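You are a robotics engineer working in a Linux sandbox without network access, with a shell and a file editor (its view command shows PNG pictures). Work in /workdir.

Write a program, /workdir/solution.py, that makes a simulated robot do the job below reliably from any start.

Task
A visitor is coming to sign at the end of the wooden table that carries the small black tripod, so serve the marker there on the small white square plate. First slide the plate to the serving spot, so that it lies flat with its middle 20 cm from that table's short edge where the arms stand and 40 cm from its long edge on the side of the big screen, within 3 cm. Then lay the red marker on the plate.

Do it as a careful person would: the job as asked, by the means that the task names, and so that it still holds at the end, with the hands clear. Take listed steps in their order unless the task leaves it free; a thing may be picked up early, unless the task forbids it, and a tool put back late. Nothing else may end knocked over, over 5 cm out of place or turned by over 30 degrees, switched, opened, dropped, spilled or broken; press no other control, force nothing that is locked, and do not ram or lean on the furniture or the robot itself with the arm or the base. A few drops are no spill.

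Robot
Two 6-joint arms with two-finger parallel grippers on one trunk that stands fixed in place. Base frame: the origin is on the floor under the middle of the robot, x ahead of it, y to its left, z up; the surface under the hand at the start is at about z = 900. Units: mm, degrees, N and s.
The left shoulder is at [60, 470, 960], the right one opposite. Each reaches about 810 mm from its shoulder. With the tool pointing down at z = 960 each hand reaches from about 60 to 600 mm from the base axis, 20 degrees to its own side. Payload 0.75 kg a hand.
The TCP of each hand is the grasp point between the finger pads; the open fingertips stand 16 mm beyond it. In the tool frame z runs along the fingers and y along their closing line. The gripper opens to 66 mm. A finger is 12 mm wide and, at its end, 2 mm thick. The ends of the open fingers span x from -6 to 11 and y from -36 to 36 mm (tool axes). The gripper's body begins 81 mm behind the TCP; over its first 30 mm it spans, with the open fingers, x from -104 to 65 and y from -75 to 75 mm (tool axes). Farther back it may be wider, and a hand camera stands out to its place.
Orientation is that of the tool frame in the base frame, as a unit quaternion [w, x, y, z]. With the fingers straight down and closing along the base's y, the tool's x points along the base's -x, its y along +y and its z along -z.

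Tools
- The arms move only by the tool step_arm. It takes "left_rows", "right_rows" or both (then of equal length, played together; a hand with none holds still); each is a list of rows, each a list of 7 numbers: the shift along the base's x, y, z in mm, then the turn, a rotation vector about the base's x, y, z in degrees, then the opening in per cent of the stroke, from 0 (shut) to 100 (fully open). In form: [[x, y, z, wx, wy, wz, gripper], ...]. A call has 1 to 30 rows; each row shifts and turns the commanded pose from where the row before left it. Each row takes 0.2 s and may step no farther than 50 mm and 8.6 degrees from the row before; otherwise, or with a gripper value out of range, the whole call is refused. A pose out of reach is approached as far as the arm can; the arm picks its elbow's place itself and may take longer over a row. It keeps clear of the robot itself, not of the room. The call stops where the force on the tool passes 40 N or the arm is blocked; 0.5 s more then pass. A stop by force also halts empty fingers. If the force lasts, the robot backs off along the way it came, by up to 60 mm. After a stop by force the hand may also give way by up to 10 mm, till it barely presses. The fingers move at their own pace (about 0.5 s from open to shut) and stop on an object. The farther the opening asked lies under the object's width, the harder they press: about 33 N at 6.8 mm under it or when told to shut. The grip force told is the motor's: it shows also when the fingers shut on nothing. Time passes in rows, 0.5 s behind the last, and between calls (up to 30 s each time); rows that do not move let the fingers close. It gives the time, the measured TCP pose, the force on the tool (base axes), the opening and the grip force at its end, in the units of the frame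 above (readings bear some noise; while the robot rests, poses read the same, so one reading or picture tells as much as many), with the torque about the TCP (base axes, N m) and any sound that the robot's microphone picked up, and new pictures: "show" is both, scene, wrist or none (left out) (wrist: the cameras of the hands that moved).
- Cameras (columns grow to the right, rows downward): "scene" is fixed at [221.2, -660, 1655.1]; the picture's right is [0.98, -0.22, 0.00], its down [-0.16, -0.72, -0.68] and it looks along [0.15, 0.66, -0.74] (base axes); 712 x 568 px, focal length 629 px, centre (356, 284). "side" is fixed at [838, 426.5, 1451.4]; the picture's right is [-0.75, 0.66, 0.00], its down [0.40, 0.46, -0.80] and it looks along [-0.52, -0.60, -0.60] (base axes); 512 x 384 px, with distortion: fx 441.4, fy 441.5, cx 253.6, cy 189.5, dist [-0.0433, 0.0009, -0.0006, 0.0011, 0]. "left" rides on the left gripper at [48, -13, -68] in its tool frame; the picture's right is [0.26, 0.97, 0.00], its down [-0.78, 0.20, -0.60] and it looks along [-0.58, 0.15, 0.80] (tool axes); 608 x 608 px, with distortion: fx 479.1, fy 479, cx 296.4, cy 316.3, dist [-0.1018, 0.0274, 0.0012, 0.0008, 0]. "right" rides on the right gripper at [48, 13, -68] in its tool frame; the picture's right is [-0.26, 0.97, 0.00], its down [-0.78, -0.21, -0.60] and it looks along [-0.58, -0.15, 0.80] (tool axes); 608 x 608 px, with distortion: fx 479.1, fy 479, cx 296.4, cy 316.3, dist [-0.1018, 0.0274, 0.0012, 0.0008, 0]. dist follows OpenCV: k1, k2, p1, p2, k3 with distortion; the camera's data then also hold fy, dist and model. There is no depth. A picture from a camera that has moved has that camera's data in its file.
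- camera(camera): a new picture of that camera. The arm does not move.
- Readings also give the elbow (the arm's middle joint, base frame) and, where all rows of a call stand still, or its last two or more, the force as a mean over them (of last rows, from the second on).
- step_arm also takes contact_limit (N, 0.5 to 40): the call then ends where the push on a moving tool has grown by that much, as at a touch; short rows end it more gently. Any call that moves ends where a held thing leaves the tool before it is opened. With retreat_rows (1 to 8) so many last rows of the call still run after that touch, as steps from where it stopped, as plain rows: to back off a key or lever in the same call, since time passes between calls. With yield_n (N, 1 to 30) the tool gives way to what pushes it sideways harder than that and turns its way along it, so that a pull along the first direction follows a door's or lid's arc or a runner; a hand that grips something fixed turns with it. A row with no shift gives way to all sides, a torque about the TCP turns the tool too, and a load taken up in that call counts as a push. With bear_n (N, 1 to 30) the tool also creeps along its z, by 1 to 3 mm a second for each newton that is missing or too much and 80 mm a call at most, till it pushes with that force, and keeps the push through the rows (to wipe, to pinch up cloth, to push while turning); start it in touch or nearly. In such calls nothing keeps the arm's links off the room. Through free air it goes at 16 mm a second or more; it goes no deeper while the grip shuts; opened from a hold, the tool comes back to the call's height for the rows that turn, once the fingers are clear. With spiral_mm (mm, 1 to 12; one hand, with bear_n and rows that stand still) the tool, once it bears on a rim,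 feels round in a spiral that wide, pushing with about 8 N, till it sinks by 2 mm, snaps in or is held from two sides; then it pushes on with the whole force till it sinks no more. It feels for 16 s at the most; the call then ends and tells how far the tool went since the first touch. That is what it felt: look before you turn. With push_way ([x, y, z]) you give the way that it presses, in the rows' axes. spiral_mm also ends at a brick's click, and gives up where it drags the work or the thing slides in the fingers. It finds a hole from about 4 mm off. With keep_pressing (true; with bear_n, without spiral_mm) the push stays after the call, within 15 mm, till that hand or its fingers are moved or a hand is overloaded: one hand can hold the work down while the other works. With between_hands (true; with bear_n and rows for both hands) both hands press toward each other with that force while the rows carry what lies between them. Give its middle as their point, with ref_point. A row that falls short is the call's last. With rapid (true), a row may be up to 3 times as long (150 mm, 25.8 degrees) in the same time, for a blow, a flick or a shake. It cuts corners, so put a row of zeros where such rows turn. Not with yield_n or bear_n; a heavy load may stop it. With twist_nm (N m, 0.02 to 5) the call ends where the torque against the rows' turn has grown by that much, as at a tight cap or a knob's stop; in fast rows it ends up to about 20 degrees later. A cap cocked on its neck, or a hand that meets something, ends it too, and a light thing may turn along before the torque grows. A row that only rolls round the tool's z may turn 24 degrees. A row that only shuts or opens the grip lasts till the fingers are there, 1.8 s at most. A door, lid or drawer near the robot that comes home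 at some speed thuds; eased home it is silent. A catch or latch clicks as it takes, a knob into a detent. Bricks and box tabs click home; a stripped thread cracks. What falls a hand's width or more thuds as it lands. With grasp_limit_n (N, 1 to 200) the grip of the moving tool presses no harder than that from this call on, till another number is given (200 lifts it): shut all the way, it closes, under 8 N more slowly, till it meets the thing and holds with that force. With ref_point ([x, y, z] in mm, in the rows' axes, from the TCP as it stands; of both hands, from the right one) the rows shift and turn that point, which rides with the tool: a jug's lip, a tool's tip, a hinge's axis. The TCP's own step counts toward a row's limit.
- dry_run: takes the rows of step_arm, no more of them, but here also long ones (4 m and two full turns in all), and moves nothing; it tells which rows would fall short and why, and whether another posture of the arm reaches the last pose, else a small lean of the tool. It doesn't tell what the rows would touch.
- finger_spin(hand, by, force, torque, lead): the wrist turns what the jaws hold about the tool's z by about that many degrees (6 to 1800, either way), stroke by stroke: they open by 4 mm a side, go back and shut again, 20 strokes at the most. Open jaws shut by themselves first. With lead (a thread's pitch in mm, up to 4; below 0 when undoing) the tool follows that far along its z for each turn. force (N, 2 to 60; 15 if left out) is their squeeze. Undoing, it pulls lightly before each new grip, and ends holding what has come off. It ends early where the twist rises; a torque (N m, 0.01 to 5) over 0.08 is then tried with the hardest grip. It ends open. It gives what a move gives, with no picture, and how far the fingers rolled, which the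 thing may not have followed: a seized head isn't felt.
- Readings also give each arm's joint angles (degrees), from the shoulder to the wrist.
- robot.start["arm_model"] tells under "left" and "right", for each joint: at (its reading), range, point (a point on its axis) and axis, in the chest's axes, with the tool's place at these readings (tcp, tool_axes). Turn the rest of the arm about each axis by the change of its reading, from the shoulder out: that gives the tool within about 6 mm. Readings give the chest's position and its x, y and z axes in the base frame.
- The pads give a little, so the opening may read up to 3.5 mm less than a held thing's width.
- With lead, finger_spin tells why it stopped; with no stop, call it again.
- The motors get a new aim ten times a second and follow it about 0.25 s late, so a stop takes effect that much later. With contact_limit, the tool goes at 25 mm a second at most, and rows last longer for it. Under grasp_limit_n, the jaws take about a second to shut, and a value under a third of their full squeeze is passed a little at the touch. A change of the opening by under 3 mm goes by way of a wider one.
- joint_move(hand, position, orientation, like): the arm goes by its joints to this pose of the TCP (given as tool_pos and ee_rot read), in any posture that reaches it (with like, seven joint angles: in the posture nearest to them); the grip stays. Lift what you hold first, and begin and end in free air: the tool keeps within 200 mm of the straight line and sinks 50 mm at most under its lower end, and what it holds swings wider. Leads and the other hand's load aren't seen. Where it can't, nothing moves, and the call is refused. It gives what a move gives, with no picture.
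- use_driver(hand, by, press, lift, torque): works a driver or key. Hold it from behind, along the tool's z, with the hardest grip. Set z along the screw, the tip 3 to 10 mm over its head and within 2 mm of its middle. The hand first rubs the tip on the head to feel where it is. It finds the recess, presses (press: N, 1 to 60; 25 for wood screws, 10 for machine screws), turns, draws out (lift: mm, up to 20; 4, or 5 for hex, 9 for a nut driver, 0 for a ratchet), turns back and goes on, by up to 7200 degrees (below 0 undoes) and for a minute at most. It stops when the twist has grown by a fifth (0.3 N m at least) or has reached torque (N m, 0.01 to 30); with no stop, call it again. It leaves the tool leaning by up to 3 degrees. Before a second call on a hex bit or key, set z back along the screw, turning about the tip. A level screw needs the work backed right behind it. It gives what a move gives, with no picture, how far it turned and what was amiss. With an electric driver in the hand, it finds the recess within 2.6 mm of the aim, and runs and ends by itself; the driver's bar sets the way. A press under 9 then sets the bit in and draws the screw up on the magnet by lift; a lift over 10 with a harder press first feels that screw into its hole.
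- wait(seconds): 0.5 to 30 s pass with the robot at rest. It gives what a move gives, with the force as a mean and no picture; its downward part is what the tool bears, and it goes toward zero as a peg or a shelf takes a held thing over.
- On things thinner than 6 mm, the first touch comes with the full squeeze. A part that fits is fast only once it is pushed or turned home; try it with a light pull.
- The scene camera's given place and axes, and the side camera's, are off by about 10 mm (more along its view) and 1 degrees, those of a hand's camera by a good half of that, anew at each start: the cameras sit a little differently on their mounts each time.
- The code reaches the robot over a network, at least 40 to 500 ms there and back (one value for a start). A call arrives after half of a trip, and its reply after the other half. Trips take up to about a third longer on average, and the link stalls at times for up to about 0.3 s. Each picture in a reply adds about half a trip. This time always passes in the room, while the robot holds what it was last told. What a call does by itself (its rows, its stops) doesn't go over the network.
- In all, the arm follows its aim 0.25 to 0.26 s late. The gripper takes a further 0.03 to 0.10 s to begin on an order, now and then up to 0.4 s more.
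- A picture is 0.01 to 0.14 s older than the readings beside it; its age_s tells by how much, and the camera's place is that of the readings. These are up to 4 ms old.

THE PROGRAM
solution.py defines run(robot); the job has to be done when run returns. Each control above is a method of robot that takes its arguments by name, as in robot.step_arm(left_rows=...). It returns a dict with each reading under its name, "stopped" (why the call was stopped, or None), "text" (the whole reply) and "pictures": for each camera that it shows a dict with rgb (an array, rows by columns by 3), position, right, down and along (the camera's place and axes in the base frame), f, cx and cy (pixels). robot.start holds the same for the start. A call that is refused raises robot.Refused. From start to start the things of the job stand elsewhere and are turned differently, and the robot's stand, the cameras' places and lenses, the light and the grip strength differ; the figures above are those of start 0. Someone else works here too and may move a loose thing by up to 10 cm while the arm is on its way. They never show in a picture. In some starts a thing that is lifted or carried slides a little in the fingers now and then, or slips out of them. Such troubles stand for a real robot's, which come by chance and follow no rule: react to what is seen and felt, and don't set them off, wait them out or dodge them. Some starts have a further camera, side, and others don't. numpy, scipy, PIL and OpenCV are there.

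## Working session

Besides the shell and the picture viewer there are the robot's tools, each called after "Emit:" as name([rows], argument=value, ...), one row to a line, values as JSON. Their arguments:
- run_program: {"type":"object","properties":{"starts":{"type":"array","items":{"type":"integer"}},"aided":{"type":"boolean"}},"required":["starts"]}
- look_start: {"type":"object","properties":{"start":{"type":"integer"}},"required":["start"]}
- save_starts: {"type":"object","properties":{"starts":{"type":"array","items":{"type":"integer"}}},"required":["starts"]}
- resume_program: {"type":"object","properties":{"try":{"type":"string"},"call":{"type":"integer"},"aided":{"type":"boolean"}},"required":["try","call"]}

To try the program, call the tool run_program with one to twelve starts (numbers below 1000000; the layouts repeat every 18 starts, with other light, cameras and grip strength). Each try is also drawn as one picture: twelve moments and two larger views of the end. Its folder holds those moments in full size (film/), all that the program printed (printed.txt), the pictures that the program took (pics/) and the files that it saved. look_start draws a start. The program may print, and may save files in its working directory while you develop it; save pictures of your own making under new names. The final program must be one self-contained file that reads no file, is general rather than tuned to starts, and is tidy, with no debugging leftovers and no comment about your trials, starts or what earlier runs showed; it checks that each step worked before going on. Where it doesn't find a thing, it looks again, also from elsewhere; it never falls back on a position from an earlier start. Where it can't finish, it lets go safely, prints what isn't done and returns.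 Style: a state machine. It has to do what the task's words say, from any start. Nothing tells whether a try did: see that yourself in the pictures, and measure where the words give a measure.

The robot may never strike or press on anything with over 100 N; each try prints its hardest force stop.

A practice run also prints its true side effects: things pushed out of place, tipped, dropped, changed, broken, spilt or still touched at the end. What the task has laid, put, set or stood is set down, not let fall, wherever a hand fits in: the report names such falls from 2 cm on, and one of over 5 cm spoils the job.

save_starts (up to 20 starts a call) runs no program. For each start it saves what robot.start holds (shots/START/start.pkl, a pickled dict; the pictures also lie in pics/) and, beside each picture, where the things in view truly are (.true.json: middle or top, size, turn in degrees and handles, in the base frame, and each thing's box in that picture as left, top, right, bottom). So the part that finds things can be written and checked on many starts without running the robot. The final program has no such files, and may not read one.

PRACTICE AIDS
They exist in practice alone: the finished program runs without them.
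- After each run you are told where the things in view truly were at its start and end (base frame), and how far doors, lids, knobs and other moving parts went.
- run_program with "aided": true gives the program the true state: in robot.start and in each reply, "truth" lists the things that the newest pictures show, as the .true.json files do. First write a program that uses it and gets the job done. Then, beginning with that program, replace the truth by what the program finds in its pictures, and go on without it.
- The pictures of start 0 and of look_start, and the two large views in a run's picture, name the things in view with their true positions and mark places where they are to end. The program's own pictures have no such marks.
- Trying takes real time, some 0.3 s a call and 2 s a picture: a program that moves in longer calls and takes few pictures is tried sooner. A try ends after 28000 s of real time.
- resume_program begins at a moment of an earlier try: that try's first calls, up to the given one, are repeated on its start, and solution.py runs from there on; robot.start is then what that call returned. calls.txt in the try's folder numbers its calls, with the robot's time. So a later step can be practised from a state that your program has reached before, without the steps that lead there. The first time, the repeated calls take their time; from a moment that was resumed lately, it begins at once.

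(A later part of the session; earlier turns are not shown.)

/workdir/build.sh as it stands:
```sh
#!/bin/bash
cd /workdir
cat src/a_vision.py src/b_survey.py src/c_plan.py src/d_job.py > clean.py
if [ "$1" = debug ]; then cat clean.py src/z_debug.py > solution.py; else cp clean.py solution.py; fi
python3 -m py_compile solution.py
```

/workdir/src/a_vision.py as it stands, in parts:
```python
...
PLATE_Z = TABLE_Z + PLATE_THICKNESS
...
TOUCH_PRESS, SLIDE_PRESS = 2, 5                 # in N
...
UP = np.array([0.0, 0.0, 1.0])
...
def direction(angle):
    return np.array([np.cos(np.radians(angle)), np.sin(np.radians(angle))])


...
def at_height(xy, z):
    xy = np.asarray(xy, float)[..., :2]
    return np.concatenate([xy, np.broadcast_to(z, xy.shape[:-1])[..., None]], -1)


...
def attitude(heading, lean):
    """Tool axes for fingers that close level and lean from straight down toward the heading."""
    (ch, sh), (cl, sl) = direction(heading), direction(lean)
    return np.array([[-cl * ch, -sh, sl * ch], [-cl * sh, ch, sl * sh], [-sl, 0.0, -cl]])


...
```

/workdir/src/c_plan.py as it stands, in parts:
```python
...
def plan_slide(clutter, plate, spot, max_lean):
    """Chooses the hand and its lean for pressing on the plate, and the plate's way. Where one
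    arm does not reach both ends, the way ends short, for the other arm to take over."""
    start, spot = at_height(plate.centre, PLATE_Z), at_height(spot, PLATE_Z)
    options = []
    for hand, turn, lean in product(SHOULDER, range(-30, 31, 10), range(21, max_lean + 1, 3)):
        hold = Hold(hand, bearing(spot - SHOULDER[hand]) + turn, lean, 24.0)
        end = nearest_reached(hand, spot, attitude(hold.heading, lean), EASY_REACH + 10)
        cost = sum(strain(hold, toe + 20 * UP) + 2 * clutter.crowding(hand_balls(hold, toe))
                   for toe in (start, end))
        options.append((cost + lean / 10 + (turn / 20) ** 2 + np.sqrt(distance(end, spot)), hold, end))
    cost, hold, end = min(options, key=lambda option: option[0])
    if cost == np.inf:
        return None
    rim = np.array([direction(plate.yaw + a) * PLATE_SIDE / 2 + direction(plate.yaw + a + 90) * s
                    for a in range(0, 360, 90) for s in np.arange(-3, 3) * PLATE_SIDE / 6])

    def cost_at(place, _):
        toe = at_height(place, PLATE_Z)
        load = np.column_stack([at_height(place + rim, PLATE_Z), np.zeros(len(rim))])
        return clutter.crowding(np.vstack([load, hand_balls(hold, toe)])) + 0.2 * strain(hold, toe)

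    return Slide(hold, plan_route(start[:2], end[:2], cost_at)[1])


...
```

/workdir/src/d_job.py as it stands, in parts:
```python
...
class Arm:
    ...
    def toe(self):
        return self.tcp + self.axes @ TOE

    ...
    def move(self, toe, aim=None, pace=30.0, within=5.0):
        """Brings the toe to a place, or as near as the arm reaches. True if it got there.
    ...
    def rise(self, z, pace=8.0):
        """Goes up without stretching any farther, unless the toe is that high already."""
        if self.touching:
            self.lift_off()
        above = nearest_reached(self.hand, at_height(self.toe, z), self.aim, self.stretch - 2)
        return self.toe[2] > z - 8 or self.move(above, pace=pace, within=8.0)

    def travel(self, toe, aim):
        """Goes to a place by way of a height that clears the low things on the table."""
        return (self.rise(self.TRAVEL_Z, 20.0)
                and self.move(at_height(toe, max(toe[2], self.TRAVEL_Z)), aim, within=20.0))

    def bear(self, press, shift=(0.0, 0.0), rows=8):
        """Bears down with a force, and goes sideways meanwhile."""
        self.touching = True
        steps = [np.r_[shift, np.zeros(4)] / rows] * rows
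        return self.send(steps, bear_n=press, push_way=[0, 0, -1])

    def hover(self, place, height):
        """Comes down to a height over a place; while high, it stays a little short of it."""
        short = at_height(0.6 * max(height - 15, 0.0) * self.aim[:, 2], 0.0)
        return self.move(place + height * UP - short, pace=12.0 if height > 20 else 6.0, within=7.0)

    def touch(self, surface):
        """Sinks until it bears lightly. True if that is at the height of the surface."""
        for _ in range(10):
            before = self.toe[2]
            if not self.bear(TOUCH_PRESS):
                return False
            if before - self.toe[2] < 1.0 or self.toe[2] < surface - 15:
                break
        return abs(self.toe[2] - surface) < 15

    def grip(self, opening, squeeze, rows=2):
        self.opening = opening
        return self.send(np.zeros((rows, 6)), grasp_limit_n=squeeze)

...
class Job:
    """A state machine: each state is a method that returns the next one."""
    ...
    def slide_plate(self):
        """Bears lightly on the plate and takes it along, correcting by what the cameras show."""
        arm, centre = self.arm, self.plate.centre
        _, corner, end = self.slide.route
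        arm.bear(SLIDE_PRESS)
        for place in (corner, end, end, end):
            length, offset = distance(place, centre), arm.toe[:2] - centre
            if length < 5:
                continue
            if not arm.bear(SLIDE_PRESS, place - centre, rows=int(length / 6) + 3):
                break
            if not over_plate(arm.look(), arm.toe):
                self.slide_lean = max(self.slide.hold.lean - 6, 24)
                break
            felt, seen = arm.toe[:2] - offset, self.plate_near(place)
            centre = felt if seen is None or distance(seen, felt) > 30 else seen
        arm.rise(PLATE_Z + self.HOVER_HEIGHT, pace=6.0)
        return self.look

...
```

```bash
cd /workdir; cat src/a_vision.py src/b_survey.py; cat src/z_debug.py; cat exp5.py; cat rep.py sl.py sh.py lg.py
```

```text
"""Slide the white plate to the serving spot, then lay the red marker on it.

The fixed cameras measure the table, the plate and the marker; the hand cameras guide the fingers
over the last centimetres. Lengths are in mm and angles in degrees, in the robot's base frame.
"""
from collections import Counter, namedtuple
from itertools import product

import cv2
import numpy as np
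from scipy.optimize import least_squares
from scipy.spatial.transform import Rotation

# The job: the spot lies this far from the table's short edge at the robot and from its long edge
# on the side of the big screen, which is the robot's right.
FROM_NEAR_EDGE, FROM_SCREEN_EDGE = 200.0, 400.0
PLATE_AIM = 12.0          # a plate farther off than this is slid once more
PLATE_TOLERANCE = 23.0    # leaves the rest of the allowed 30 mm to the cameras' error
MARKER_TOLERANCE = 22.0   # from the plate's middle

# The things.
TABLE_Z = 900.0
PLATE_SIDE, PLATE_THICKNESS = 95.0, 6.0
PLATE_Z = TABLE_Z + PLATE_THICKNESS
BARREL_LENGTH, CAP_LENGTH, MARKER_RADIUS = 90.0, 30.0, 7.5
MARKER_HALF = (BARREL_LENGTH + CAP_LENGTH) / 2
CLUTTER_HEIGHT = 42.0
SEARCH_AREA = ((120.0, 960.0), (-680.0, 520.0))   # x range, y range

# The robot. The toe is the fingertips' lowest corner when the hand leans, in tool axes.
SHOULDER = {"left": np.array([60.0, 470.0, 960.0]), "right": np.array([60.0, -470.0, 960.0])}
SIDE = {"left": 1, "right": -1}
EASY_REACH, FULL_REACH = 552.0, 596.0   # from the shoulder to the wrist
WRIST_TO_TCP = 200.0
MAX_LEAN = 48                           # any more, and the hand's camera nears the table
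SLIDE_LEAN = 36                         # any more, and the fingertips may skid on the plate
FULL_OPENING = 66.0
FIRM_GRIP, LIGHT_GRIP, FULL_GRIP = 15, 2, 200   # limits of the squeeze, in N
TOUCH_PRESS, SLIDE_PRESS = 2, 5                 # in N
TOE = np.array([10.0, 0.0, 16.0])
UP = np.array([0.0, 0.0, 1.0])

Plate = namedtuple("Plate", "centre yaw")
Marker = namedtuple("Marker", "centre yaw ends")   # yaw runs from cap to tail; ends of the barrel
Sighting = namedtuple("Sighting", "view near_edge screen_edge plate marker")


# -------------------------------------------------------------------------------- geometry


def direction(angle):
    return np.array([np.cos(np.radians(angle)), np.sin(np.radians(angle))])


def bearing(vector):
    return float(np.degrees(np.arctan2(vector[1], vector[0])))


def wrap(angle, period=360.0):
    return (angle + period / 2) % period - period / 2


def distance(a, b):
    """Distance as seen from above."""
    return float(np.linalg.norm(np.asarray(a)[:2] - np.asarray(b)[:2]))


def at_height(xy, z):
    xy = np.asarray(xy, float)[..., :2]
    return np.concatenate([xy, np.broadcast_to(z, xy.shape[:-1])[..., None]], -1)


def grid(x_range, y_range, step):
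    xs, ys = np.arange(*x_range, step), np.arange(*y_range, step)
    return np.stack(np.meshgrid(xs, ys, indexing="ij"), -1)


def around(point, radius):
    return tuple((c - radius, c + radius) for c in point[:2])


def main_axes(points):
    """The mean of the points and their directions of spread, the widest first."""
    middle = points.mean(0)
    return middle, np.linalg.svd(points - middle, full_matrices=False)[2]


def turned(rotation_vector):
    return Rotation.from_rotvec(rotation_vector, degrees=True).as_matrix()


def turn_between(axes, aim):
    return Rotation.from_matrix(aim @ axes.T).as_rotvec(degrees=True)


def middle_of(marker):
    """The marker's point of balance, between the middle of the whole and that of the barrel."""
    return marker.centre + CAP_LENGTH / 4 * direction(marker.yaw)


def attitude(heading, lean):
    """Tool axes for fingers that close level and lean from straight down toward the heading."""
    (ch, sh), (cl, sl) = direction(heading), direction(lean)
    return np.array([[-cl * ch, -sh, sl * ch], [-cl * sh, ch, sl * sh], [-sl, 0.0, -cl]])


# ---------------------------------------------------------------------------------- seeing


class View:
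    """One picture with the place of its camera."""

    def __init__(self, name, picture):
        self.name = name
        self.rgb = np.asarray(picture["rgb"], np.float32) + 1
        self.position = np.array(picture["position"], float)
        self.axes = np.array([picture[k] for k in ("right", "down", "along")], float).T
        self.focal = np.array([picture["f"], picture.get("fy", picture["f"])], float)
        self.middle = np.array([picture["cx"], picture["cy"]], float)
        self.dist = np.array(picture.get("dist", np.zeros(5)), float)
        self.wood_warmth, self.wood_light = self._wood_colour()

    def _wood_colour(self):
        rgb = self.rgb[::4, ::4].reshape(-1, 3)
        total = rgb.sum(1)
        warmth = (rgb[:, 0] - rgb[:, 2]) / total
        wood = (total > 0.6 * np.percentile(total, 97)) & (warmth > 0.1)
        if wood.mean() < 0.02:
            return 0.2, float(np.percentile(total, 90))
        return float(np.median(warmth[wood])), float(np.median(total[wood]))

    def correct(self, change):
        """Shifts the camera by change[:3] and turns it by change[3:]."""
        self.position = self.position + change[:3]
        self.axes = turned(change[3:]) @ self.axes

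    def pixels(self, points):
        local = (points - self.position) @ self.axes
        depth = np.maximum(local[..., 2], 1e-3)
        x, y = local[..., 0] / depth, local[..., 1] / depth
        outside = x * x + y * y > 1.5
        x, y = np.where(outside, 0, x), np.where(outside, 0, y)
        r2 = x * x + y * y
        k1, k2, p1, p2, k3 = self.dist
        radial = 1 + r2 * (k1 + r2 * (k2 + r2 * k3))
        bent = np.stack([x * radial + 2 * p1 * x * y + p2 * (r2 + 2 * x * x),
                         y * radial + 2 * p2 * x * y + p1 * (r2 + 2 * y * y)], -1)
        return np.where(outside[..., None], -10.0, bent * self.focal + self.middle)

    def colours(self, cells, z):
        """The colours of a two-dimensional array of places at one height, and which are seen."""
        uv = self.pixels(at_height(cells, z)).astype(np.float32)
        height, width = self.rgb.shape[:2]
        seen = np.all((uv >= 1) & (uv <= [width - 2, height - 2]), -1)
        rgb = cv2.remap(self.rgb, uv[..., 0], uv[..., 1], cv2.INTER_LINEAR,
                        borderMode=cv2.BORDER_REPLICATE)
        return rgb, seen

    def shades(self, cells, z):
        """Warmth (red over blue) and lightness, both 1 on average wood, and which are seen."""
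        rgb, seen = self.colours(cells, z)
        total = rgb.sum(-1)
        warmth = (rgb[..., 0] - rgb[..., 2]) / total
        return warmth / self.wood_warmth, total / self.wood_light, seen

    def red(self, cells, z):
        rgb, seen = self.colours(cells, z)
        r, g, b = np.moveaxis(rgb, -1, 0)
        return seen & (r > 1.6 * g) & (r - g > 30) & (abs(g - b) < 0.22 * (r - b))

    def white_and_other(self, cells, z):
        """How much each place is plate and how much it is not; hidden places are neither."""
        warmth, light, seen = self.shades(cells, z)
        shown = (seen & (light > 0.5) & ~self.red(cells, z)).astype(np.float32)
        white = shown * np.clip((0.7 - warmth) / 0.3, 0, 1) * np.clip((light - 0.5) / 0.2, 0, 1)
        return white, shown - white


def square_masks(yaw, step):
    """Masks of the plate's face and of a band round it."""
    reach = step * np.ceil(0.9 * PLATE_SIDE / step)
    cells = grid(*around((step / 4, step / 4), reach + step / 4), step)
    out = np.maximum(abs(cells @ direction(yaw)), abs(cells @ direction(yaw + 90))) - PLATE_SIDE / 2
    face = np.clip(0.5 - out / step, 0, 1)
    band = np.clip(0.5 - (out - 14) / step, 0, 1) - face
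    return face / face.sum(), band / face.sum()


def find_plate(view, area=SEARCH_AREA):
    """Fits a white square that has wood round it. A part of it may be hidden."""
    step = 3.0
    cells = grid(*area, step)
    images = view.white_and_other(cells, PLATE_Z)
    best = None
    for yaw in range(0, 90, 5):
        sums = [cv2.filter2D(image, -1, mask, borderType=cv2.BORDER_CONSTANT)
                for image, mask in product(images, square_masks(yaw, step))]
        white_face, white_band, other_face, other_band = sums
        score = white_face - 2 * other_face - 2 * white_band + 0.3 * other_band
        k = np.unravel_index(np.argmax(score), score.shape)
        if best is None or score[k] > best[0]:
            best = score[k], Plate(cells[k], float(yaw)), [s[k] for s in sums]
    _, plate, (white_face, white_band, other_face, other_band) = best
    if white_face < 0.45 or other_face > 0.3 * white_face or white_band > 0.5 * other_band:
        return None
    return plate


def plate_outline(view, plate):
    """Points on each of the plate's four sides, as this view shows them."""
    sides = []
    across = np.arange(-12.0, 12.1, 0.5)
    for yaw in plate.yaw + np.arange(0, 360, 90):
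        out, along = direction(yaw), direction(yaw + 90)
        rim = plate.centre + out * PLATE_SIDE / 2 + np.arange(-32.0, 33, 4)[:, None] * along
        faces_camera = (view.position[:2] - rim[0]) @ out > 0
        z = PLATE_Z - faces_camera * PLATE_THICKNESS / 2
        warmth, light, seen = view.shades(rim[:, None] + across[:, None] * out, z)
        inner, outer = warmth[:, :8].mean(1), warmth[:, -8:].mean(1)
        clear = seen.all(1) & (light.min(1) > 0.4) & (outer - inner > 0.3)
        white = (outer[:, None] - warmth) / np.maximum(outer - inner, 0.3)[:, None]
        offset = across[0] - 0.25 + 0.5 * np.clip(2 * white - 0.5, 0, 1).sum(1)
        sides.append(at_height(rim + offset[:, None] * out, z)[clear])
    return sides


def find_marker(view, area=SEARCH_AREA, rests_on=TABLE_Z):
    """Finds the red barrel, and which of its ends bears the black cap."""
    step, z = 1.5, rests_on + MARKER_RADIUS
    cells = grid(*area, step)
    red = cv2.morphologyEx(view.red(cells, z).astype(np.uint8), cv2.MORPH_CLOSE, np.ones((3, 3)))
    _, labels, stats, _ = cv2.connectedComponentsWithStats(red)
    for k in 1 + np.argsort(-stats[1:, cv2.CC_STAT_AREA])[:4]:
        spots = cells[labels == k]
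        if len(spots) * step ** 2 < 300:
            break
        middle, (axis, side) = main_axes(spots)
        along, across = (spots - middle) @ axis, (spots - middle) @ side
        if not 7 < np.sqrt(12) * across.std() < 32 or np.sum(abs(across) < 3) < 20:
            continue
        ends = middle + np.percentile(along[abs(across) < 3], [0.5, 99.5])[:, None] * axis
        outward = np.arange(6.0, 20, 2)[:, None] * axis
        _, light, seen = view.shades(np.stack([ends[0] - outward, ends[1] + outward]), z)
        darkness = np.where(seen, light < 0.4, 0.5).mean(1)
        if darkness[1] > darkness[0]:
            ends, axis, seen = ends[::-1], -axis, seen[::-1]
        # The outline belongs to the barrel's skin, not to its axis: undo that parallax.
        to_camera = view.position - at_height(ends, z)
        ahead = to_camera[:, :2] @ axis
        shift = ahead * MARKER_RADIUS / np.sqrt((to_camera ** 2).sum(1) - ahead ** 2)
        ends = ends + np.array([shift[0], -abs(shift[1])])[:, None] * axis
        whole = seen[:, 0]
        shortest = 0.7 if whole.all() else 0.45
        if not whole.any() or not shortest < distance(*ends) / BARREL_LENGTH < 1.3:
            continue
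        centres = ends + np.array([[MARKER_HALF - CAP_LENGTH], [-MARKER_HALF]]) * axis
        return Marker(centres[whole].mean(0), bearing(axis), ends if whole.all() else None)
    return None


def find_edge(view, outward):
    """Points on the straight edge of the table top that faces about this bearing, or None."""
    step, strip, gap = 2.0, 3, 30
    centre, span = np.mean(SEARCH_AREA, 1), np.ptp(SEARCH_AREA, axis=1) / 2
    depth, length = abs(direction(outward)) @ span, abs(direction(outward + 90)) @ span
    local = grid((-0.2 * depth, depth), (-length, length), step)[:, ::4]
    inner, outer = slice(None, -2 * strip), slice(2 * strip, None)
    best = None
    for angle in outward + np.arange(-12.0, 12.1, 1.0):
        cells = centre + local[..., :1] * direction(angle) + local[..., 1:] * direction(angle + 90)
        warmth, light, seen = view.shades(cells, TABLE_Z)
        wood = seen & (warmth > 0.55) & (light > 0.7)
        changes = (warmth[outer] < 0.6 * warmth[inner]) | (light[outer] < 0.85 * light[inner])
        wood_beyond = np.cumsum(wood[::-1], 0)[::-1][strip + gap:]
        wood_beyond = np.pad(wood_beyond, ((0, gap - strip), (0, 0)))
        ends = wood[inner] & seen[outer] & changes & (wood_beyond < 15)
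        score = np.convolve(ends.sum(1) - (wood_beyond > 40).sum(1), np.ones(5) / 5, "same")
        k = int(np.argmax(score))
        if best is None or score[k] > best[0]:
            best = score[k], cells[k + strip][ends[k]], direction(angle)
    score, points, out = best
    points = trace_edge(view, points, out) if score >= 12 else None
    if points is None:
        return None
    # From outside, the slab's darker side shows as well: the top ends at the inner step.
    slant = (view.position[:2] - points.mean(0)) @ out / (view.position[2] - TABLE_Z)
    if slant > 0.05:
        inward = np.arange(2.0, 75 * slant + 12)
        light = view.shades(points[:, None] - inward[:, None] * out, TABLE_Z)[1]
        gain = np.median(light[:, 8:] / light[:, :-8], 0)
        peak = int(np.argmax(gain))
        if peak > 0 and gain[peak] > 1.12:
            points = trace_edge(view, points - inward[peak + 4] * out, out)
    return None if points is None else at_height(points, TABLE_Z)


def trace_edge(view, points, out):
    """Moves points onto the nearest step in colour and keeps those that lie on one line."""
    if len(points) < 12:
        return None
    across = np.arange(-7.0, 7.1, 0.5)
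    rgb, _ = view.colours(points[:, None] + across[:, None] * out, TABLE_Z)
    change = np.linalg.norm(rgb[:, 4:] - rgb[:, :-4], axis=-1) ** 4 + 1e-6
    kept = points = points + (change @ across[2:-2] / change.sum(1))[:, None] * out
    for limit in (4.0, 2.5, 1.5):
        middle, (_, normal) = main_axes(kept)
        kept = points[abs((points - middle) @ normal) < limit]
        if len(kept) < 12:
            return None
    return kept


def mount_error(view, tcp, axes, opening):
    """How far a hand camera sits from its stated place, in tool axes, judged by where it sees
    the two fingertips. None unless both stand out clearly."""
    dark = cv2.GaussianBlur(view.rgb.sum(2), (0, 0), 1.0) < 0.5 * view.wood_light
    _, labels = cv2.connectedComponents(dark.astype(np.uint8))
    tips, found = [], []
    for sign in (-1, 1):
        tip = tcp + axes @ (TOE + [0, sign * (opening / 2 + 1), 0])
        expected = view.pixels(tip)
        inside = view.pixels(tip + axes @ [-4, 2 * sign, -14])
        column, row = np.clip(inside, 0, np.array(dark.shape[::-1]) - 1).astype(int)
        finger = np.argwhere(dark & (labels == labels[row, column]))[:, ::-1]
        finger = finger[np.linalg.norm(finger - expected, axis=1) < 120]
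        if len(finger) == 0:
            return None
        forward = (expected - inside) / np.linalg.norm(expected - inside) + [0, -1]
        tips.append(tip)
        found.append(finger[np.argmax(finger @ forward)])
    fit = least_squares(lambda shift: (view.pixels(np.array(tips) - shift) - found).ravel(),
                        np.zeros(3))
    if abs(fit.fun).max() > 6 or np.linalg.norm(fit.x) > 18:
        return None
    return axes.T @ fit.x


def line_ends(points):
    """Two points that stand for a straight run of points."""
    middle, axes = main_axes(points)
    return middle + np.std((points - middle) @ axes[0]) * np.array([[-1.0], [1.0]]) * axes[0]


def solve_survey(sightings):
    """Corrects the cameras until they agree on one square-cornered table, one square plate and
    one marker. Returns the serving spot and each camera's correction, or None."""
    near = [s.near_edge for s in sightings if s.near_edge is not None]
    screen = [s.screen_edge for s in sightings if s.screen_edge is not None]
    plates = [s.plate for s in sightings if s.plate]
    markers = [s.marker for s in sightings if s.marker]
    if not (near and screen and plates):
        return None
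    marker = markers[0] if markers else Marker(np.zeros(2), 0.0, None)
    # Unknowns: x, y and turn of the spot, of the plate and of the marker; then for each view a
    # shift, a turn and how much blur swells the plate.
    of_spot, of_plate, of_marker = range(3)
    guess = np.r_[near[0][:, 0].mean() + FROM_NEAR_EDGE, screen[0][:, 1].mean() + FROM_SCREEN_EDGE,
                  0.0, plates[0].centre, plates[0].yaw, marker.centre, marker.yaw,
                  np.zeros(7 * len(sightings))]
    spread = [np.full(9, 300.0)]
    # A measurement says: these points lie so far from that thing's middle, along this bearing.
    measurements = []
    for k, (view, near_edge, screen_edge, plate, pen) in enumerate(sightings):
        spread.append([6, 6, 6, 2, 2, 2, 0.6] if view.name in SHOULDER
                      else [10, 10, 10, 0.8, 0.8, 0.8, 0.6])
        found = []
        if near_edge is not None:
            found.append((line_ends(near_edge), of_spot, 180, FROM_NEAR_EDGE, 1.0))
        if screen_edge is not None:
            found.append((line_ends(screen_edge), of_spot, -90, FROM_SCREEN_EDGE, 1.0))
        if plate:
            first = 90 * round((plate.yaw - plates[0].yaw) / 90)
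            found += [(line_ends(points), of_plate, first + 90 * side, PLATE_SIDE / 2, 0.6)
                      for side, points in enumerate(plate_outline(view, plate)) if len(points) >= 6]
        if pen and pen.ends is not None and abs(wrap(pen.yaw - marker.yaw)) < 30:
            ends = at_height(pen.ends, TABLE_Z + MARKER_RADIUS)
            found += [(ends, of_marker, 90, 0.0, 1.5),
                      (ends[:1], of_marker, 0, CAP_LENGTH - MARKER_HALF, 3.0),
                      (ends[1:], of_marker, 0, MARKER_HALF, 3.0)]
        measurements += [(k, *point, *rest) for points, *rest in found for point in points]
    spread, rows = np.concatenate(spread), np.array(measurements)
    which, points, thing = rows[:, 0].astype(int), rows[:, 1:4], rows[:, 4].astype(int)
    turn, offset, error = rows[:, 5:].T
    cameras = np.array([s.view.position for s in sightings])[which]

    def misfit(unknown):
        pose, change = unknown[:9].reshape(3, 3)[thing], unknown[9:].reshape(-1, 7)[which]
        origin = cameras + change[:, :3]
        rays = Rotation.from_rotvec(change[:, 3:6], degrees=True).apply(points - cameras)
        hits = origin + rays * ((points[:, 2] - origin[:, 2]) / rays[:, 2])[:, None]
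        reached = ((hits[:, :2] - pose[:, :2]) * direction(pose[:, 2] + turn).T).sum(1)
        off = (reached - offset - change[:, 6] * (thing == of_plate)) / error
        return np.r_[off / (1 + (off / 3) ** 2) ** 0.25, (unknown - guess) / spread]

    fit = least_squares(misfit, guess, x_scale="jac")
    if fit.cost > 45:
        return None
    return fit.x[:2], {s.view.name: c[:6] for s, c in zip(sightings, fit.x[9:].reshape(-1, 7))}


import pickle as _pk, functools as _ft
class _Rec:
    def __init__(s,r): s.r=r; s.start=r.start; s.Refused=r.Refused; s.log=[('start',{},{a:b for a,b in r.start.items() if a!='pictures'})]; s.n=0; s.job=None
    def __getattr__(s,name):
        f=getattr(s.r,name)
        def g(**k):
            o=f(**k); s.n+=1; s.log.append((name,k,{a:b for a,b in o.items() if a!='pictures'}))
            T={t['name']:t for t in o.get('truth',[])}
            tr=' '.join(f"{a}={T[b]['centre']}/{T[b]['yaw']:.0f}" for a,b in(('P','coaster with transfer'),('M','red marker')) if b in T)
            if name=='step_arm':
                h='left' if 'left_rows' in k else 'right'; rows=np.array(k[h+'_rows'])
                R=Rotation.from_quat(np.roll(o[h+'_ee_rot'],-1)).as_matrix(); toe=np.array(o[h+'_tool_pos'])+R@TOE
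                print(f"  {s.n} t={o['time']:.1f} {h[0]} n={len(rows)} d={rows[:,:3].sum(0).round(0)} g={rows[-1,6]:.0f} {'B' if 'bear_n' in k else ''} -> toe={toe.round(1)} F={np.round(o[h+'_force'])} w={o[h+'_grip_width']} {o.get('heard') or ''} {'REACH' if 'out of reach' in o['text'] else ''}")
            else: print(f"  {s.n} {name} {k} {tr}")
            return o
        return g
def _trace(name):
    f=globals()[name]
    def g(*a,**k):
        r=f(*a,**k)
        if name=='mount_error' and r is None: return r
        if name in('find_plate','find_marker') and r is not None: print('    ',name,a[0].name,r.centre.round(1),round(r.yaw)); return r
        with np.printoptions(precision=1,suppress=True): print('    ',name,getattr(a[0],'name',''),'->',str(r).replace('\n','').replace('array','').replace('np.float64','')[:260])
        return r
    globals()[name]=g
for _n in ['find_plate','find_marker','mount_error','solve_survey','plan_slide','plan_pick','plan_carry','over_plate','marker_aside']: _trace(_n)
for _n in [n for n in vars(Job) if n in 'survey look search reach_plate slide_plate reach_marker grasp_marker carry_marker lay_marker put_back finish give_up confirm scan'.split()]:
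    def _w(f):
        @_ft.wraps(f)
        def g(self): print('STATE',f.__name__); return f(self)
        return g
    setattr(Job,_n,_w(getattr(Job,_n)))
def run(robot):
    np.set_printoptions(suppress=True)
    r=_Rec(robot)
    import contextlib,io
    buf=io.StringIO()
    try:
        with contextlib.redirect_stdout(buf): Job(r).run()
    finally:
        _pk.dump(r.log,open('log.pkl','wb')); open('trace.txt','w').write(buf.getvalue())
        print(buf.getvalue().splitlines()[-1])


def run(robot):
    import pickle
    st=dict(robot.start); st.pop('pictures',None)
    pickle.dump((st,robot.camera(camera='left')['pictures']['left']),open('shot.pkl','wb'))
"""compact report of runs: python3 rep.py 015 [-v]"""
import sys,glob,re
for d in sorted(glob.glob(f'runs/{sys.argv[1]}*')):
    L=open(d+'/trace.txt').read().splitlines()
    st=' '.join(l.split()[1].replace('_plate','P').replace('_marker','M') for l in L if l.startswith('STATE'))
    print(d[5:],'|',st)
    for l in L:
        if not l.startswith((' ','STATE')) or 'pop' in l or 'thud' in l or 'REACH' in l or '-> False' in l or 'aside left -> None' in l: print('     ',l[:170])
"""toe against plate motion for each sliding call"""
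import sys,glob
from lg import *
from clean import *
for d in sorted(glob.glob(f'runs/{sys.argv[1]}*')):
    L=Log(d); P=None; toe=None; out=[]
    def plate(i):
        for j in range(i,len(L.L)):
            T=L.truth(j)
            if 'coaster with transfer' in T and L.L[j][0]=='camera': return np.array(T['coaster with transfer']['centre'][:2])
    def before(i):
        for j in range(i,0,-1):
            T=L.truth(j)
            if 'coaster with transfer' in T and L.L[j][0]=='camera': return np.array(T['coaster with transfer']['centre'][:2])
    for i,(n,k,o) in enumerate(L.L):
        if n=='step_arm' and 'bear_n' in k:
            h='left' if 'left_rows' in k else 'right'
            if np.abs(np.array(k[h+'_rows'])[:,:2]).sum()>0:
                dt=np.array(o[h+'_tool_pos'][:2])-L.readings(i-1)[h+'_tool_pos'][:2]
                out.append(f"{i}{h[0]} toe {dt.round().astype(int)} plate {(plate(i)-before(i)).astype(int)}")
    print(d[5:],' | '.join(out))
"""sh.py RUN:idx,idx RUN:idx ..."""
import sys
from lg import *
from PIL import ImageDraw
items=[(Log(a.split(':')[0]),int(i)) for a in sys.argv[1:] for i in a.split(':')[1].split(',')]
cols=min(4,len(items)); S=380 if cols>2 else 560
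im=Image.new('RGB',(cols*S,S*((len(items)+cols-1)//cols))); d=ImageDraw.Draw(im)
for k,(L,i) in enumerate(items):
    a=Image.fromarray(L.pic(i)[1]['rgb']); a.thumbnail((S,S))
    im.paste(a,(k%cols*S,k//cols*S)); d.text((k%cols*S+3,k//cols*S+3),f'{L.dir[5:]} {i}',fill='cyan')
im.save('pics/t.png')
import pickle,glob,json,numpy as np
from PIL import Image
class Log:
    def __init__(s,run):
        s.dir=run if run.startswith('runs') else f'runs/{run}'
        s.L=pickle.load(open(s.dir+'/log.pkl','rb'))
        files=[f for f in sorted(glob.glob(s.dir+'/pics/*.png')) if '/000_' not in f]
        s.files=dict(zip([i for i,l in enumerate(s.L) if l[0]=='camera'],files))
    def pic(s,i):
        f=s.files[i]; p=json.load(open(f[:-3]+'json')); p['rgb']=np.array(Image.open(f).convert('RGB')); return s.L[i][1]['camera'],p
    def readings(s,i):
        r={}
        for l in s.L[:i+1]: r.update(l[2])
        return r
    def truth(s,i): return {t['name']:t for t in s.L[i][2].get('truth',[])}
```

View /workdir/start0/pics/000_scene.png

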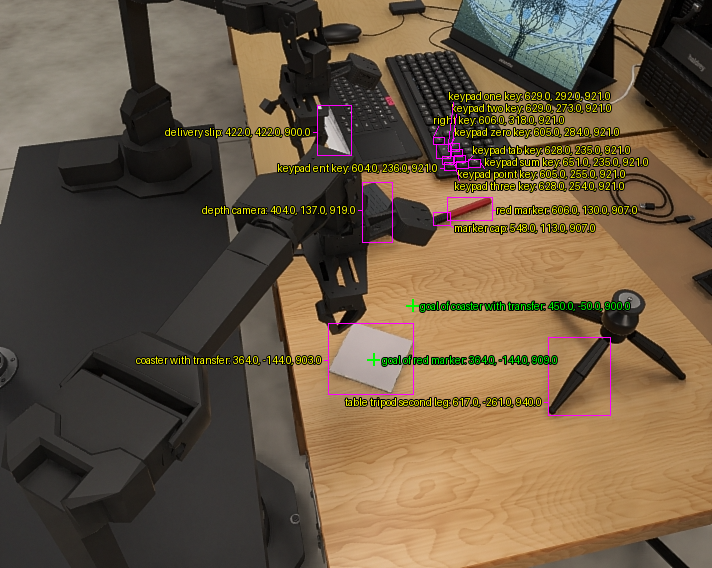

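```bash
cd /workdir; python3 - <<'E'
import re
p='src/a_vision.py'; s=open(p).read()
s=s.replace("TOUCH_PRESS, SLIDE_PRESS = 2, 5                 # in N","PRESS = 2                                       # on the plate or the table, in N")
open(p,'w').write(s)
p='src/d_job.py'; s=open(p).read()
s=s.replace("        arm.bear(SLIDE_PRESS)\n","")
s=s.replace("arm.bear(SLIDE_PRESS, place - centre,","arm.bear(place - centre,")
s=s.replace("self.bear(TOUCH_PRESS)","self.bear()")
s=s.replace("def bear(self, press, shift=(0.0, 0.0), rows=8):\n        \"\"\"Bears down with a force,","def bear(self, shift=(0.0, 0.0), rows=8):\n        \"\"\"Bears down lightly,")
s=s.replace("bear_n=press","bear_n=PRESS")
open(p,'w').write(s)
E
./build.sh
cat > exp4.py <<'E'


def run(robot):
    job=Job(robot); arm=job.arms['right']
    def P():
        T={t['name']:t for t in robot.camera(camera='right')['truth']}
        if 'coaster with transfer' not in T: T={t['name']:t for t in robot.camera(camera='scene')['truth']}
        t=T['coaster with transfer']; return np.array(t['centre'][:2])
    p=home=P(); first=True; out=[]
    for lean,opening,squeeze in CASES:
        h=47; aim=attitude(h,lean); arm.opening=opening
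        place=at_height(p,PLATE_Z)
        if first: arm.travel(place,aim); first=False
        arm.grip(opening,squeeze)
        arm.move(place+25*UP,aim,12.0,7.0); arm.hover(place,11); arm.touch(PLATE_Z)
        p=P(); s=f'lean {lean} open {opening} sq {squeeze} w {arm.width:.1f} z {arm.toe[2]:.1f}'
        for sign in (1,-1):
            t0=arm.toe[:2]; u=direction(57)*sign
            ok=arm.bear((34 if sign>0 else max(25,min(55,(home-p)@u+14)))*u,8)
            q=P(); s+=f' | toe {(arm.toe[:2]-t0)@u:.0f} plate {(q-p)@u:.0f} {"" if ok else "STOP"}'; p=q
        out.append(s)
        arm.rise(PLATE_Z+25)
    print('\n'.join(out))
CASES=[(33,24,200),(33,0,200),(33,0,2),(33,4,200),(33,10,200),(42,0,200),(27,0,200),(21,0,200),(15,0,200),(15,24,200),(18,24,200),(21,24,200),(12,24,200),(33,66,200)]
E
cat clean.py exp4.py > solution.py; python3 -m py_compile solution.py
```

```text
(no output)
```

Emit:
run_program(starts=[111,120], aided=true)

```text
start 111: the program ran to its end; ended at 320 s after 202 calls; force stops 0; side effects: none; picture: runs/023_start111/film.png
truly, at the start (base frame, mm): coaster with transfer middle [394.0, -179.0, 903.0], turned 136.0 degrees; maple table top top [450.0, -160.0, 900.0], turned -90.0 degrees; red marker middle [656.0, 180.0, 907.0], turned -74.0 degrees; depth camera middle [454.0, 187.0, 919.0], turned -74.0 degrees; marker cap middle [598.0, 163.0, 907.0], turned -74.0 degrees; delivery slip middle [472.0, 472.0, 900.0], its own corners [[429.0, 573.0, 900.0], [455.0, 364.0, 901.0], [515.0, 371.0, 901.0], [489.0, 580.0, 900.0]], 100% lying open; keypad ent key middle [654.0, 286.0, 921.0], slid to -0.0 (shut 0.0, open 4.0); keypad point key middle [655.0, 305.0, 921.0], slid to -0.0 (shut 0.0,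 open 4.0); keypad zero key middle [655.0, 334.0, 921.0], slid to -0.0 (shut 0.0, open 4.0); table tripod second leg middle [667.0, -211.0, 940.0], turned to -0.0 degrees (shut 0.0, open 48.0); keypad tab key middle [678.0, 285.0, 921.0], slid to -0.0 (shut 0.0, open 4.0); keypad three key middle [678.0, 304.0, 921.0], slid to -0.0 (shut 0.0, open 4.0); keypad two key middle [679.0, 323.0, 921.0], slid to -0.0 (shut 0.0, open 4.0); right key middle [656.0, 368.0, 921.0], slid to -0.0 (shut 0.0, open 4.0); keypad sum key middle [701.0, 285.0, 921.0], slid to -0.0 (shut 0.0, open 4.0)
truly, at the end (base frame, mm): coaster with transfer middle [389.0, -164.0, 903.0], turned 135.0 degrees; maple table top top [450.0, -160.0, 900.0], turned -90.0 degrees; red marker middle [656.0, 180.0, 907.0], turned -74.0 degrees; depth camera middle [454.0, 187.0, 919.0], turned -74.0 degrees; table tripod second leg middle [667.0, -211.0, 940.0], turned to -0.0 degrees (shut 0.0, open 48.0); table tripod first leg middle [719.0, -106.0, 940.0], turned to -0.0 degrees (shut 0.0, open 48.0); marker cap middle [598.0, 163.0, 907.0], turned -74.0 degrees; table tripod middle [727.0, -175.0, 1007.0], turned -90.0 degrees; delivery slip middle [472.0, 472.0, 900.0], its own corners [[429.0, 573.0, 900.0], [455.0, 364.0, 901.0], [515.0, 371.0, 901.0], [489.0, 580.0, 900.0]], 100% lying open; keypad ent key middle [654.0, 286.0, 921.0], slid to -0.0 (shut 0.0, open 4.0); table tripod third leg middle [791.0, -203.0, 940.0], turned to -0.0 degrees (shut 0.0, open 48.0); keypad point key middle [655.0, 305.0, 921.0], slid to -0.0 (shut 0.0, open 4.0); keypad zero key middle [655.0, 334.0, 921.0], slid to -0.0 (shut 0.0, open 4.0); keypad tab key middle [678.0, 285.0, 921.0], slid to -0.0 (shut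 0.0, open 4.0); keypad three key middle [678.0, 304.0, 921.0], slid to -0.0 (shut 0.0, open 4.0); keypad two key middle [679.0, 323.0, 921.0], slid to -0.0 (shut 0.0, open 4.0)
truly, parts that move: keypad ent key slides from 0 (shut) to 4 (open) mm: -0 at the start, -0 to -0 on the way, -0 at the end; keypad point key slides from 0 (shut) to 4 (open) mm: -0 at the start, -0 to -0 on the way, -0 at the end; keypad zero key slides from 0 (shut) to 4 (open) mm: -0 at the start, -0 to -0 on the way, -0 at the end; table tripod second leg turns from 0 (shut) to 48 (open) degrees: -0 at the start, -0 to -0 on the way, -0 at the end; keypad tab key slides from 0 (shut) to 4 (open) mm: -0 at the start, -0 to -0 on the way, -0 at the end; keypad three key slides from 0 (shut) to 4 (open) mm: -0 at the start, -0 to -0 on the way, -0 at the end; keypad two key slides from 0 (shut) to 4 (open) mm: -0 at the start, -0 to -0 on the way, -0 at the end; right key slides from 0 (shut) to 4 (open) mm: -0 at the start, -0 to -0 on the way, -0 at the end
lean 33 open 24 sq 200 w 23.6 z 906.1 | toe 33 plate 22  | toe 28 plate 16 
lean 33 open 0 sq 200 w 0.0 z 906.1 | toe 33 plate 30  | toe 42 plate 41 
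lean 33 open 0 sq 2 w 0.0 z 906.0 | toe 32 plate 26  | toe 26 plate 24 
lean 33 open 4 sq 200 w 3.9 z 905.8 | toe 31 plate 11  | toe 16 plate 1 
lean 33 open 10 sq 200 w 9.9 z 905.9 | toe 33 plate 1  | toe 18 plate 1 
lean 42 open 0 sq 200 w 0.1 z 906.2 | toe 31 plate 27  | toe 40 plate 37 
lean 27 open 0 sq 200 w 0.1 z 906.0 | toe 32 plate 27  | toe 30 plate 25 
lean 21 open 0 sq 200 w 0.1 z 906.2 | toe 33 plate 29  | toe 33 plate 30 
lean 15 open 0 sq 200 w 0.1 z 906.0 | toe 32 plate 29  | toe 30 plate 26 
lean 15 open 24 sq 200 w 24.1 z 906.6 | toe 31 plate 26  | toe 30 plate 30 
lean 18 open 24 sq 200 w 24.0 z 906.5 | toe 31 plate 25  | toe 25 plate 2 
lean 21 open 24 sq 200 w 23.8 z 906.5 | toe 32 plate 28  | toe 48 plate 39 
lean 12 open 24 sq 200 w 24.0 z 906.8 | toe 32 plate 24  | toe 38 plate 38 
lean 33 open 66 sq 200 w 65.8 z 906.4 | toe 33 plate 18  | toe 18 plate 0

start 120: the program ran to its end; ended at 341 s after 195 calls; force stops 0; side effects: none; picture: runs/023_start120/film.png
truly, at the start (base frame, mm): coaster with transfer middle [514.0, -124.0, 903.0], turned 128.0 degrees; maple table top top [400.0, -210.0, 900.0], turned -90.0 degrees; red marker middle [606.0, 130.0, 907.0], turned -74.0 degrees; depth camera middle [404.0, 137.0, 919.0], turned -74.0 degrees; marker cap middle [548.0, 113.0, 907.0], turned -74.0 degrees; keypad ent key middle [604.0, 236.0, 921.0], slid to -0.0 (shut 0.0, open 4.0); delivery slip middle [422.0, 422.0, 900.0], its own corners [[379.0, 523.0, 900.0], [405.0, 314.0, 901.0], [465.0, 321.0, 901.0], [439.0, 530.0, 900.0]], 100% lying open; keypad point key middle [605.0, 255.0, 921.0], slid to -0.0 (shut 0.0, open 4.0); keypad zero key middle [605.0, 284.0, 921.0], slid to -0.0 (shut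 0.0, open 4.0); keypad tab key middle [628.0, 235.0, 921.0], slid to -0.0 (shut 0.0, open 4.0); keypad three key middle [628.0, 254.0, 921.0], slid to -0.0 (shut 0.0, open 4.0); right key middle [606.0, 318.0, 921.0], slid to -0.0 (shut 0.0, open 4.0); keypad two key middle [629.0, 273.0, 921.0], slid to -0.0 (shut 0.0, open 4.0); keypad one key middle [629.0, 292.0, 921.0], slid to -0.0 (shut 0.0, open 4.0); down key middle [607.0, 337.0, 921.0], slid to -0.0 (shut 0.0, open 4.0); keypad sum key middle [651.0, 235.0, 921.0], slid to -0.0 (shut 0.0, open 4.0)
truly, at the end (base frame, mm): coaster with transfer middle [481.0, -105.0, 903.0], turned 135.0 degrees; maple table top top [400.0, -210.0, 900.0], turned -90.0 degrees; red marker middle [606.0, 130.0, 907.0], turned -74.0 degrees; depth camera middle [404.0, 137.0, 919.0], turned -74.0 degrees; table tripod first leg middle [669.0, -156.0, 940.0], turned to -0.0 degrees (shut 0.0, open 48.0); table tripod second leg middle [617.0, -261.0, 940.0], turned to -0.0 degrees (shut 0.0, open 48.0); table tripod middle [677.0, -225.0, 1007.0], turned -90.0 degrees; marker cap middle [548.0, 113.0, 907.0], turned -74.0 degrees; table tripod third leg middle [741.0, -253.0, 940.0], turned to -0.0 degrees (shut 0.0, open 48.0); keypad ent key middle [604.0, 236.0, 921.0], slid to -0.0 (shut 0.0, open 4.0); delivery slip middle [422.0, 422.0, 900.0], its own corners [[379.0, 523.0, 900.0], [405.0, 314.0, 901.0], [465.0, 321.0, 901.0], [439.0, 530.0, 900.0]], 100% lying open; keypad point key middle [605.0, 255.0, 921.0], slid to -0.0 (shut 0.0, open 4.0); keypad zero key middle [605.0, 284.0, 921.0], slid to -0.0 (shut 0.0, open 4.0); keypad tab key middle [628.0, 235.0, 921.0], slid to -0.0 (shut 0.0, open 4.0); keypad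 three key middle [628.0, 254.0, 921.0], slid to -0.0 (shut 0.0, open 4.0); right key middle [606.0, 318.0, 921.0], slid to -0.0 (shut 0.0, open 4.0)
truly, parts that move: keypad ent key slides from 0 (shut) to 4 (open) mm: -0 at the start, -0 to -0 on the way, -0 at the end; keypad point key slides from 0 (shut) to 4 (open) mm: -0 at the start, -0 to -0 on the way, -0 at the end; keypad zero key slides from 0 (shut) to 4 (open) mm: -0 at the start, -0 to -0 on the way, -0 at the end; keypad tab key slides from 0 (shut) to 4 (open) mm: -0 at the start, -0 to -0 on the way, -0 at the end; keypad three key slides from 0 (shut) to 4 (open) mm: -0 at the start, -0 to -0 on the way, -0 at the end; right key slides from 0 (shut) to 4 (open) mm: -0 at the start, -0 to -0 on the way, -0 at the end; keypad two key slides from 0 (shut) to 4 (open) mm: -0 at the start, -0 to -0 on the way, -0 at the end; keypad one key slides from 0 (shut) to 4 (open) mm: -0 at the start, -0 to -0 on the way, -0 at the end
lean 33 open 24 sq 200 w 23.9 z 906.1 | toe 32 plate 30  | toe 37 plate 30 
lean 33 open 0 sq 200 w 0.0 z 905.1 | toe 34 plate 32  | toe 38 plate 36 
lean 33 open 0 sq 2 w 0.0 z 905.1 | toe 33 plate 30  | toe 32 plate 29 
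lean 33 open 4 sq 200 w 3.7 z 905.2 | toe 33 plate 30  | toe 32 plate 28 
lean 33 open 10 sq 200 w 10.0 z 905.3 | toe 32 plate 30  | toe 33 plate 25 
lean 42 open 0 sq 200 w 0.1 z 905.3 | toe 32 plate 29  | toe 36 plate 33 
lean 27 open 0 sq 200 w 0.1 z 905.1 | toe 32 plate 32  | toe 35 plate 33 
lean 21 open 0 sq 200 w 0.1 z 904.9 | toe 34 plate 32  | toe 34 plate 33 
lean 15 open 0 sq 200 w 0.1 z 904.5 | toe 32 plate 31  | toe 33 plate 33 
lean 15 open 24 sq 200 w 24.1 z 905.5 | toe 33 plate 33  | toe 33 plate 32 
lean 18 open 24 sq 200 w 24.2 z 906.0 | toe 32 plate 30  | toe 29 plate 30 
lean 21 open 24 sq 200 w 23.9 z 905.9 | toe 32 plate 29  | toe 29 plate 30 
lean 12 open 24 sq 200 w 24.1 z 905.5 | toe 32 plate 33  | toe 32 plate 32 
lean 33 open 66 sq 200 w 65.5 z 908.0 | toe 32 plate 29  | toe 26 plate 20
```

```bash
cd /workdir; sed -i 's/hold = Hold(hand, bearing(spot - SHOULDER\[hand\]) + turn, lean, 24.0)/hold = Hold(hand, bearing(spot - SHOULDER[hand]) + turn, lean, 0.0)/' src/c_plan.py; grep -n "lean, 0.0)" src/c_plan.py; ./build.sh debug
```

```text
103:        hold = Hold(hand, bearing(spot - SHOULDER[hand]) + turn, lean, 0.0)
```

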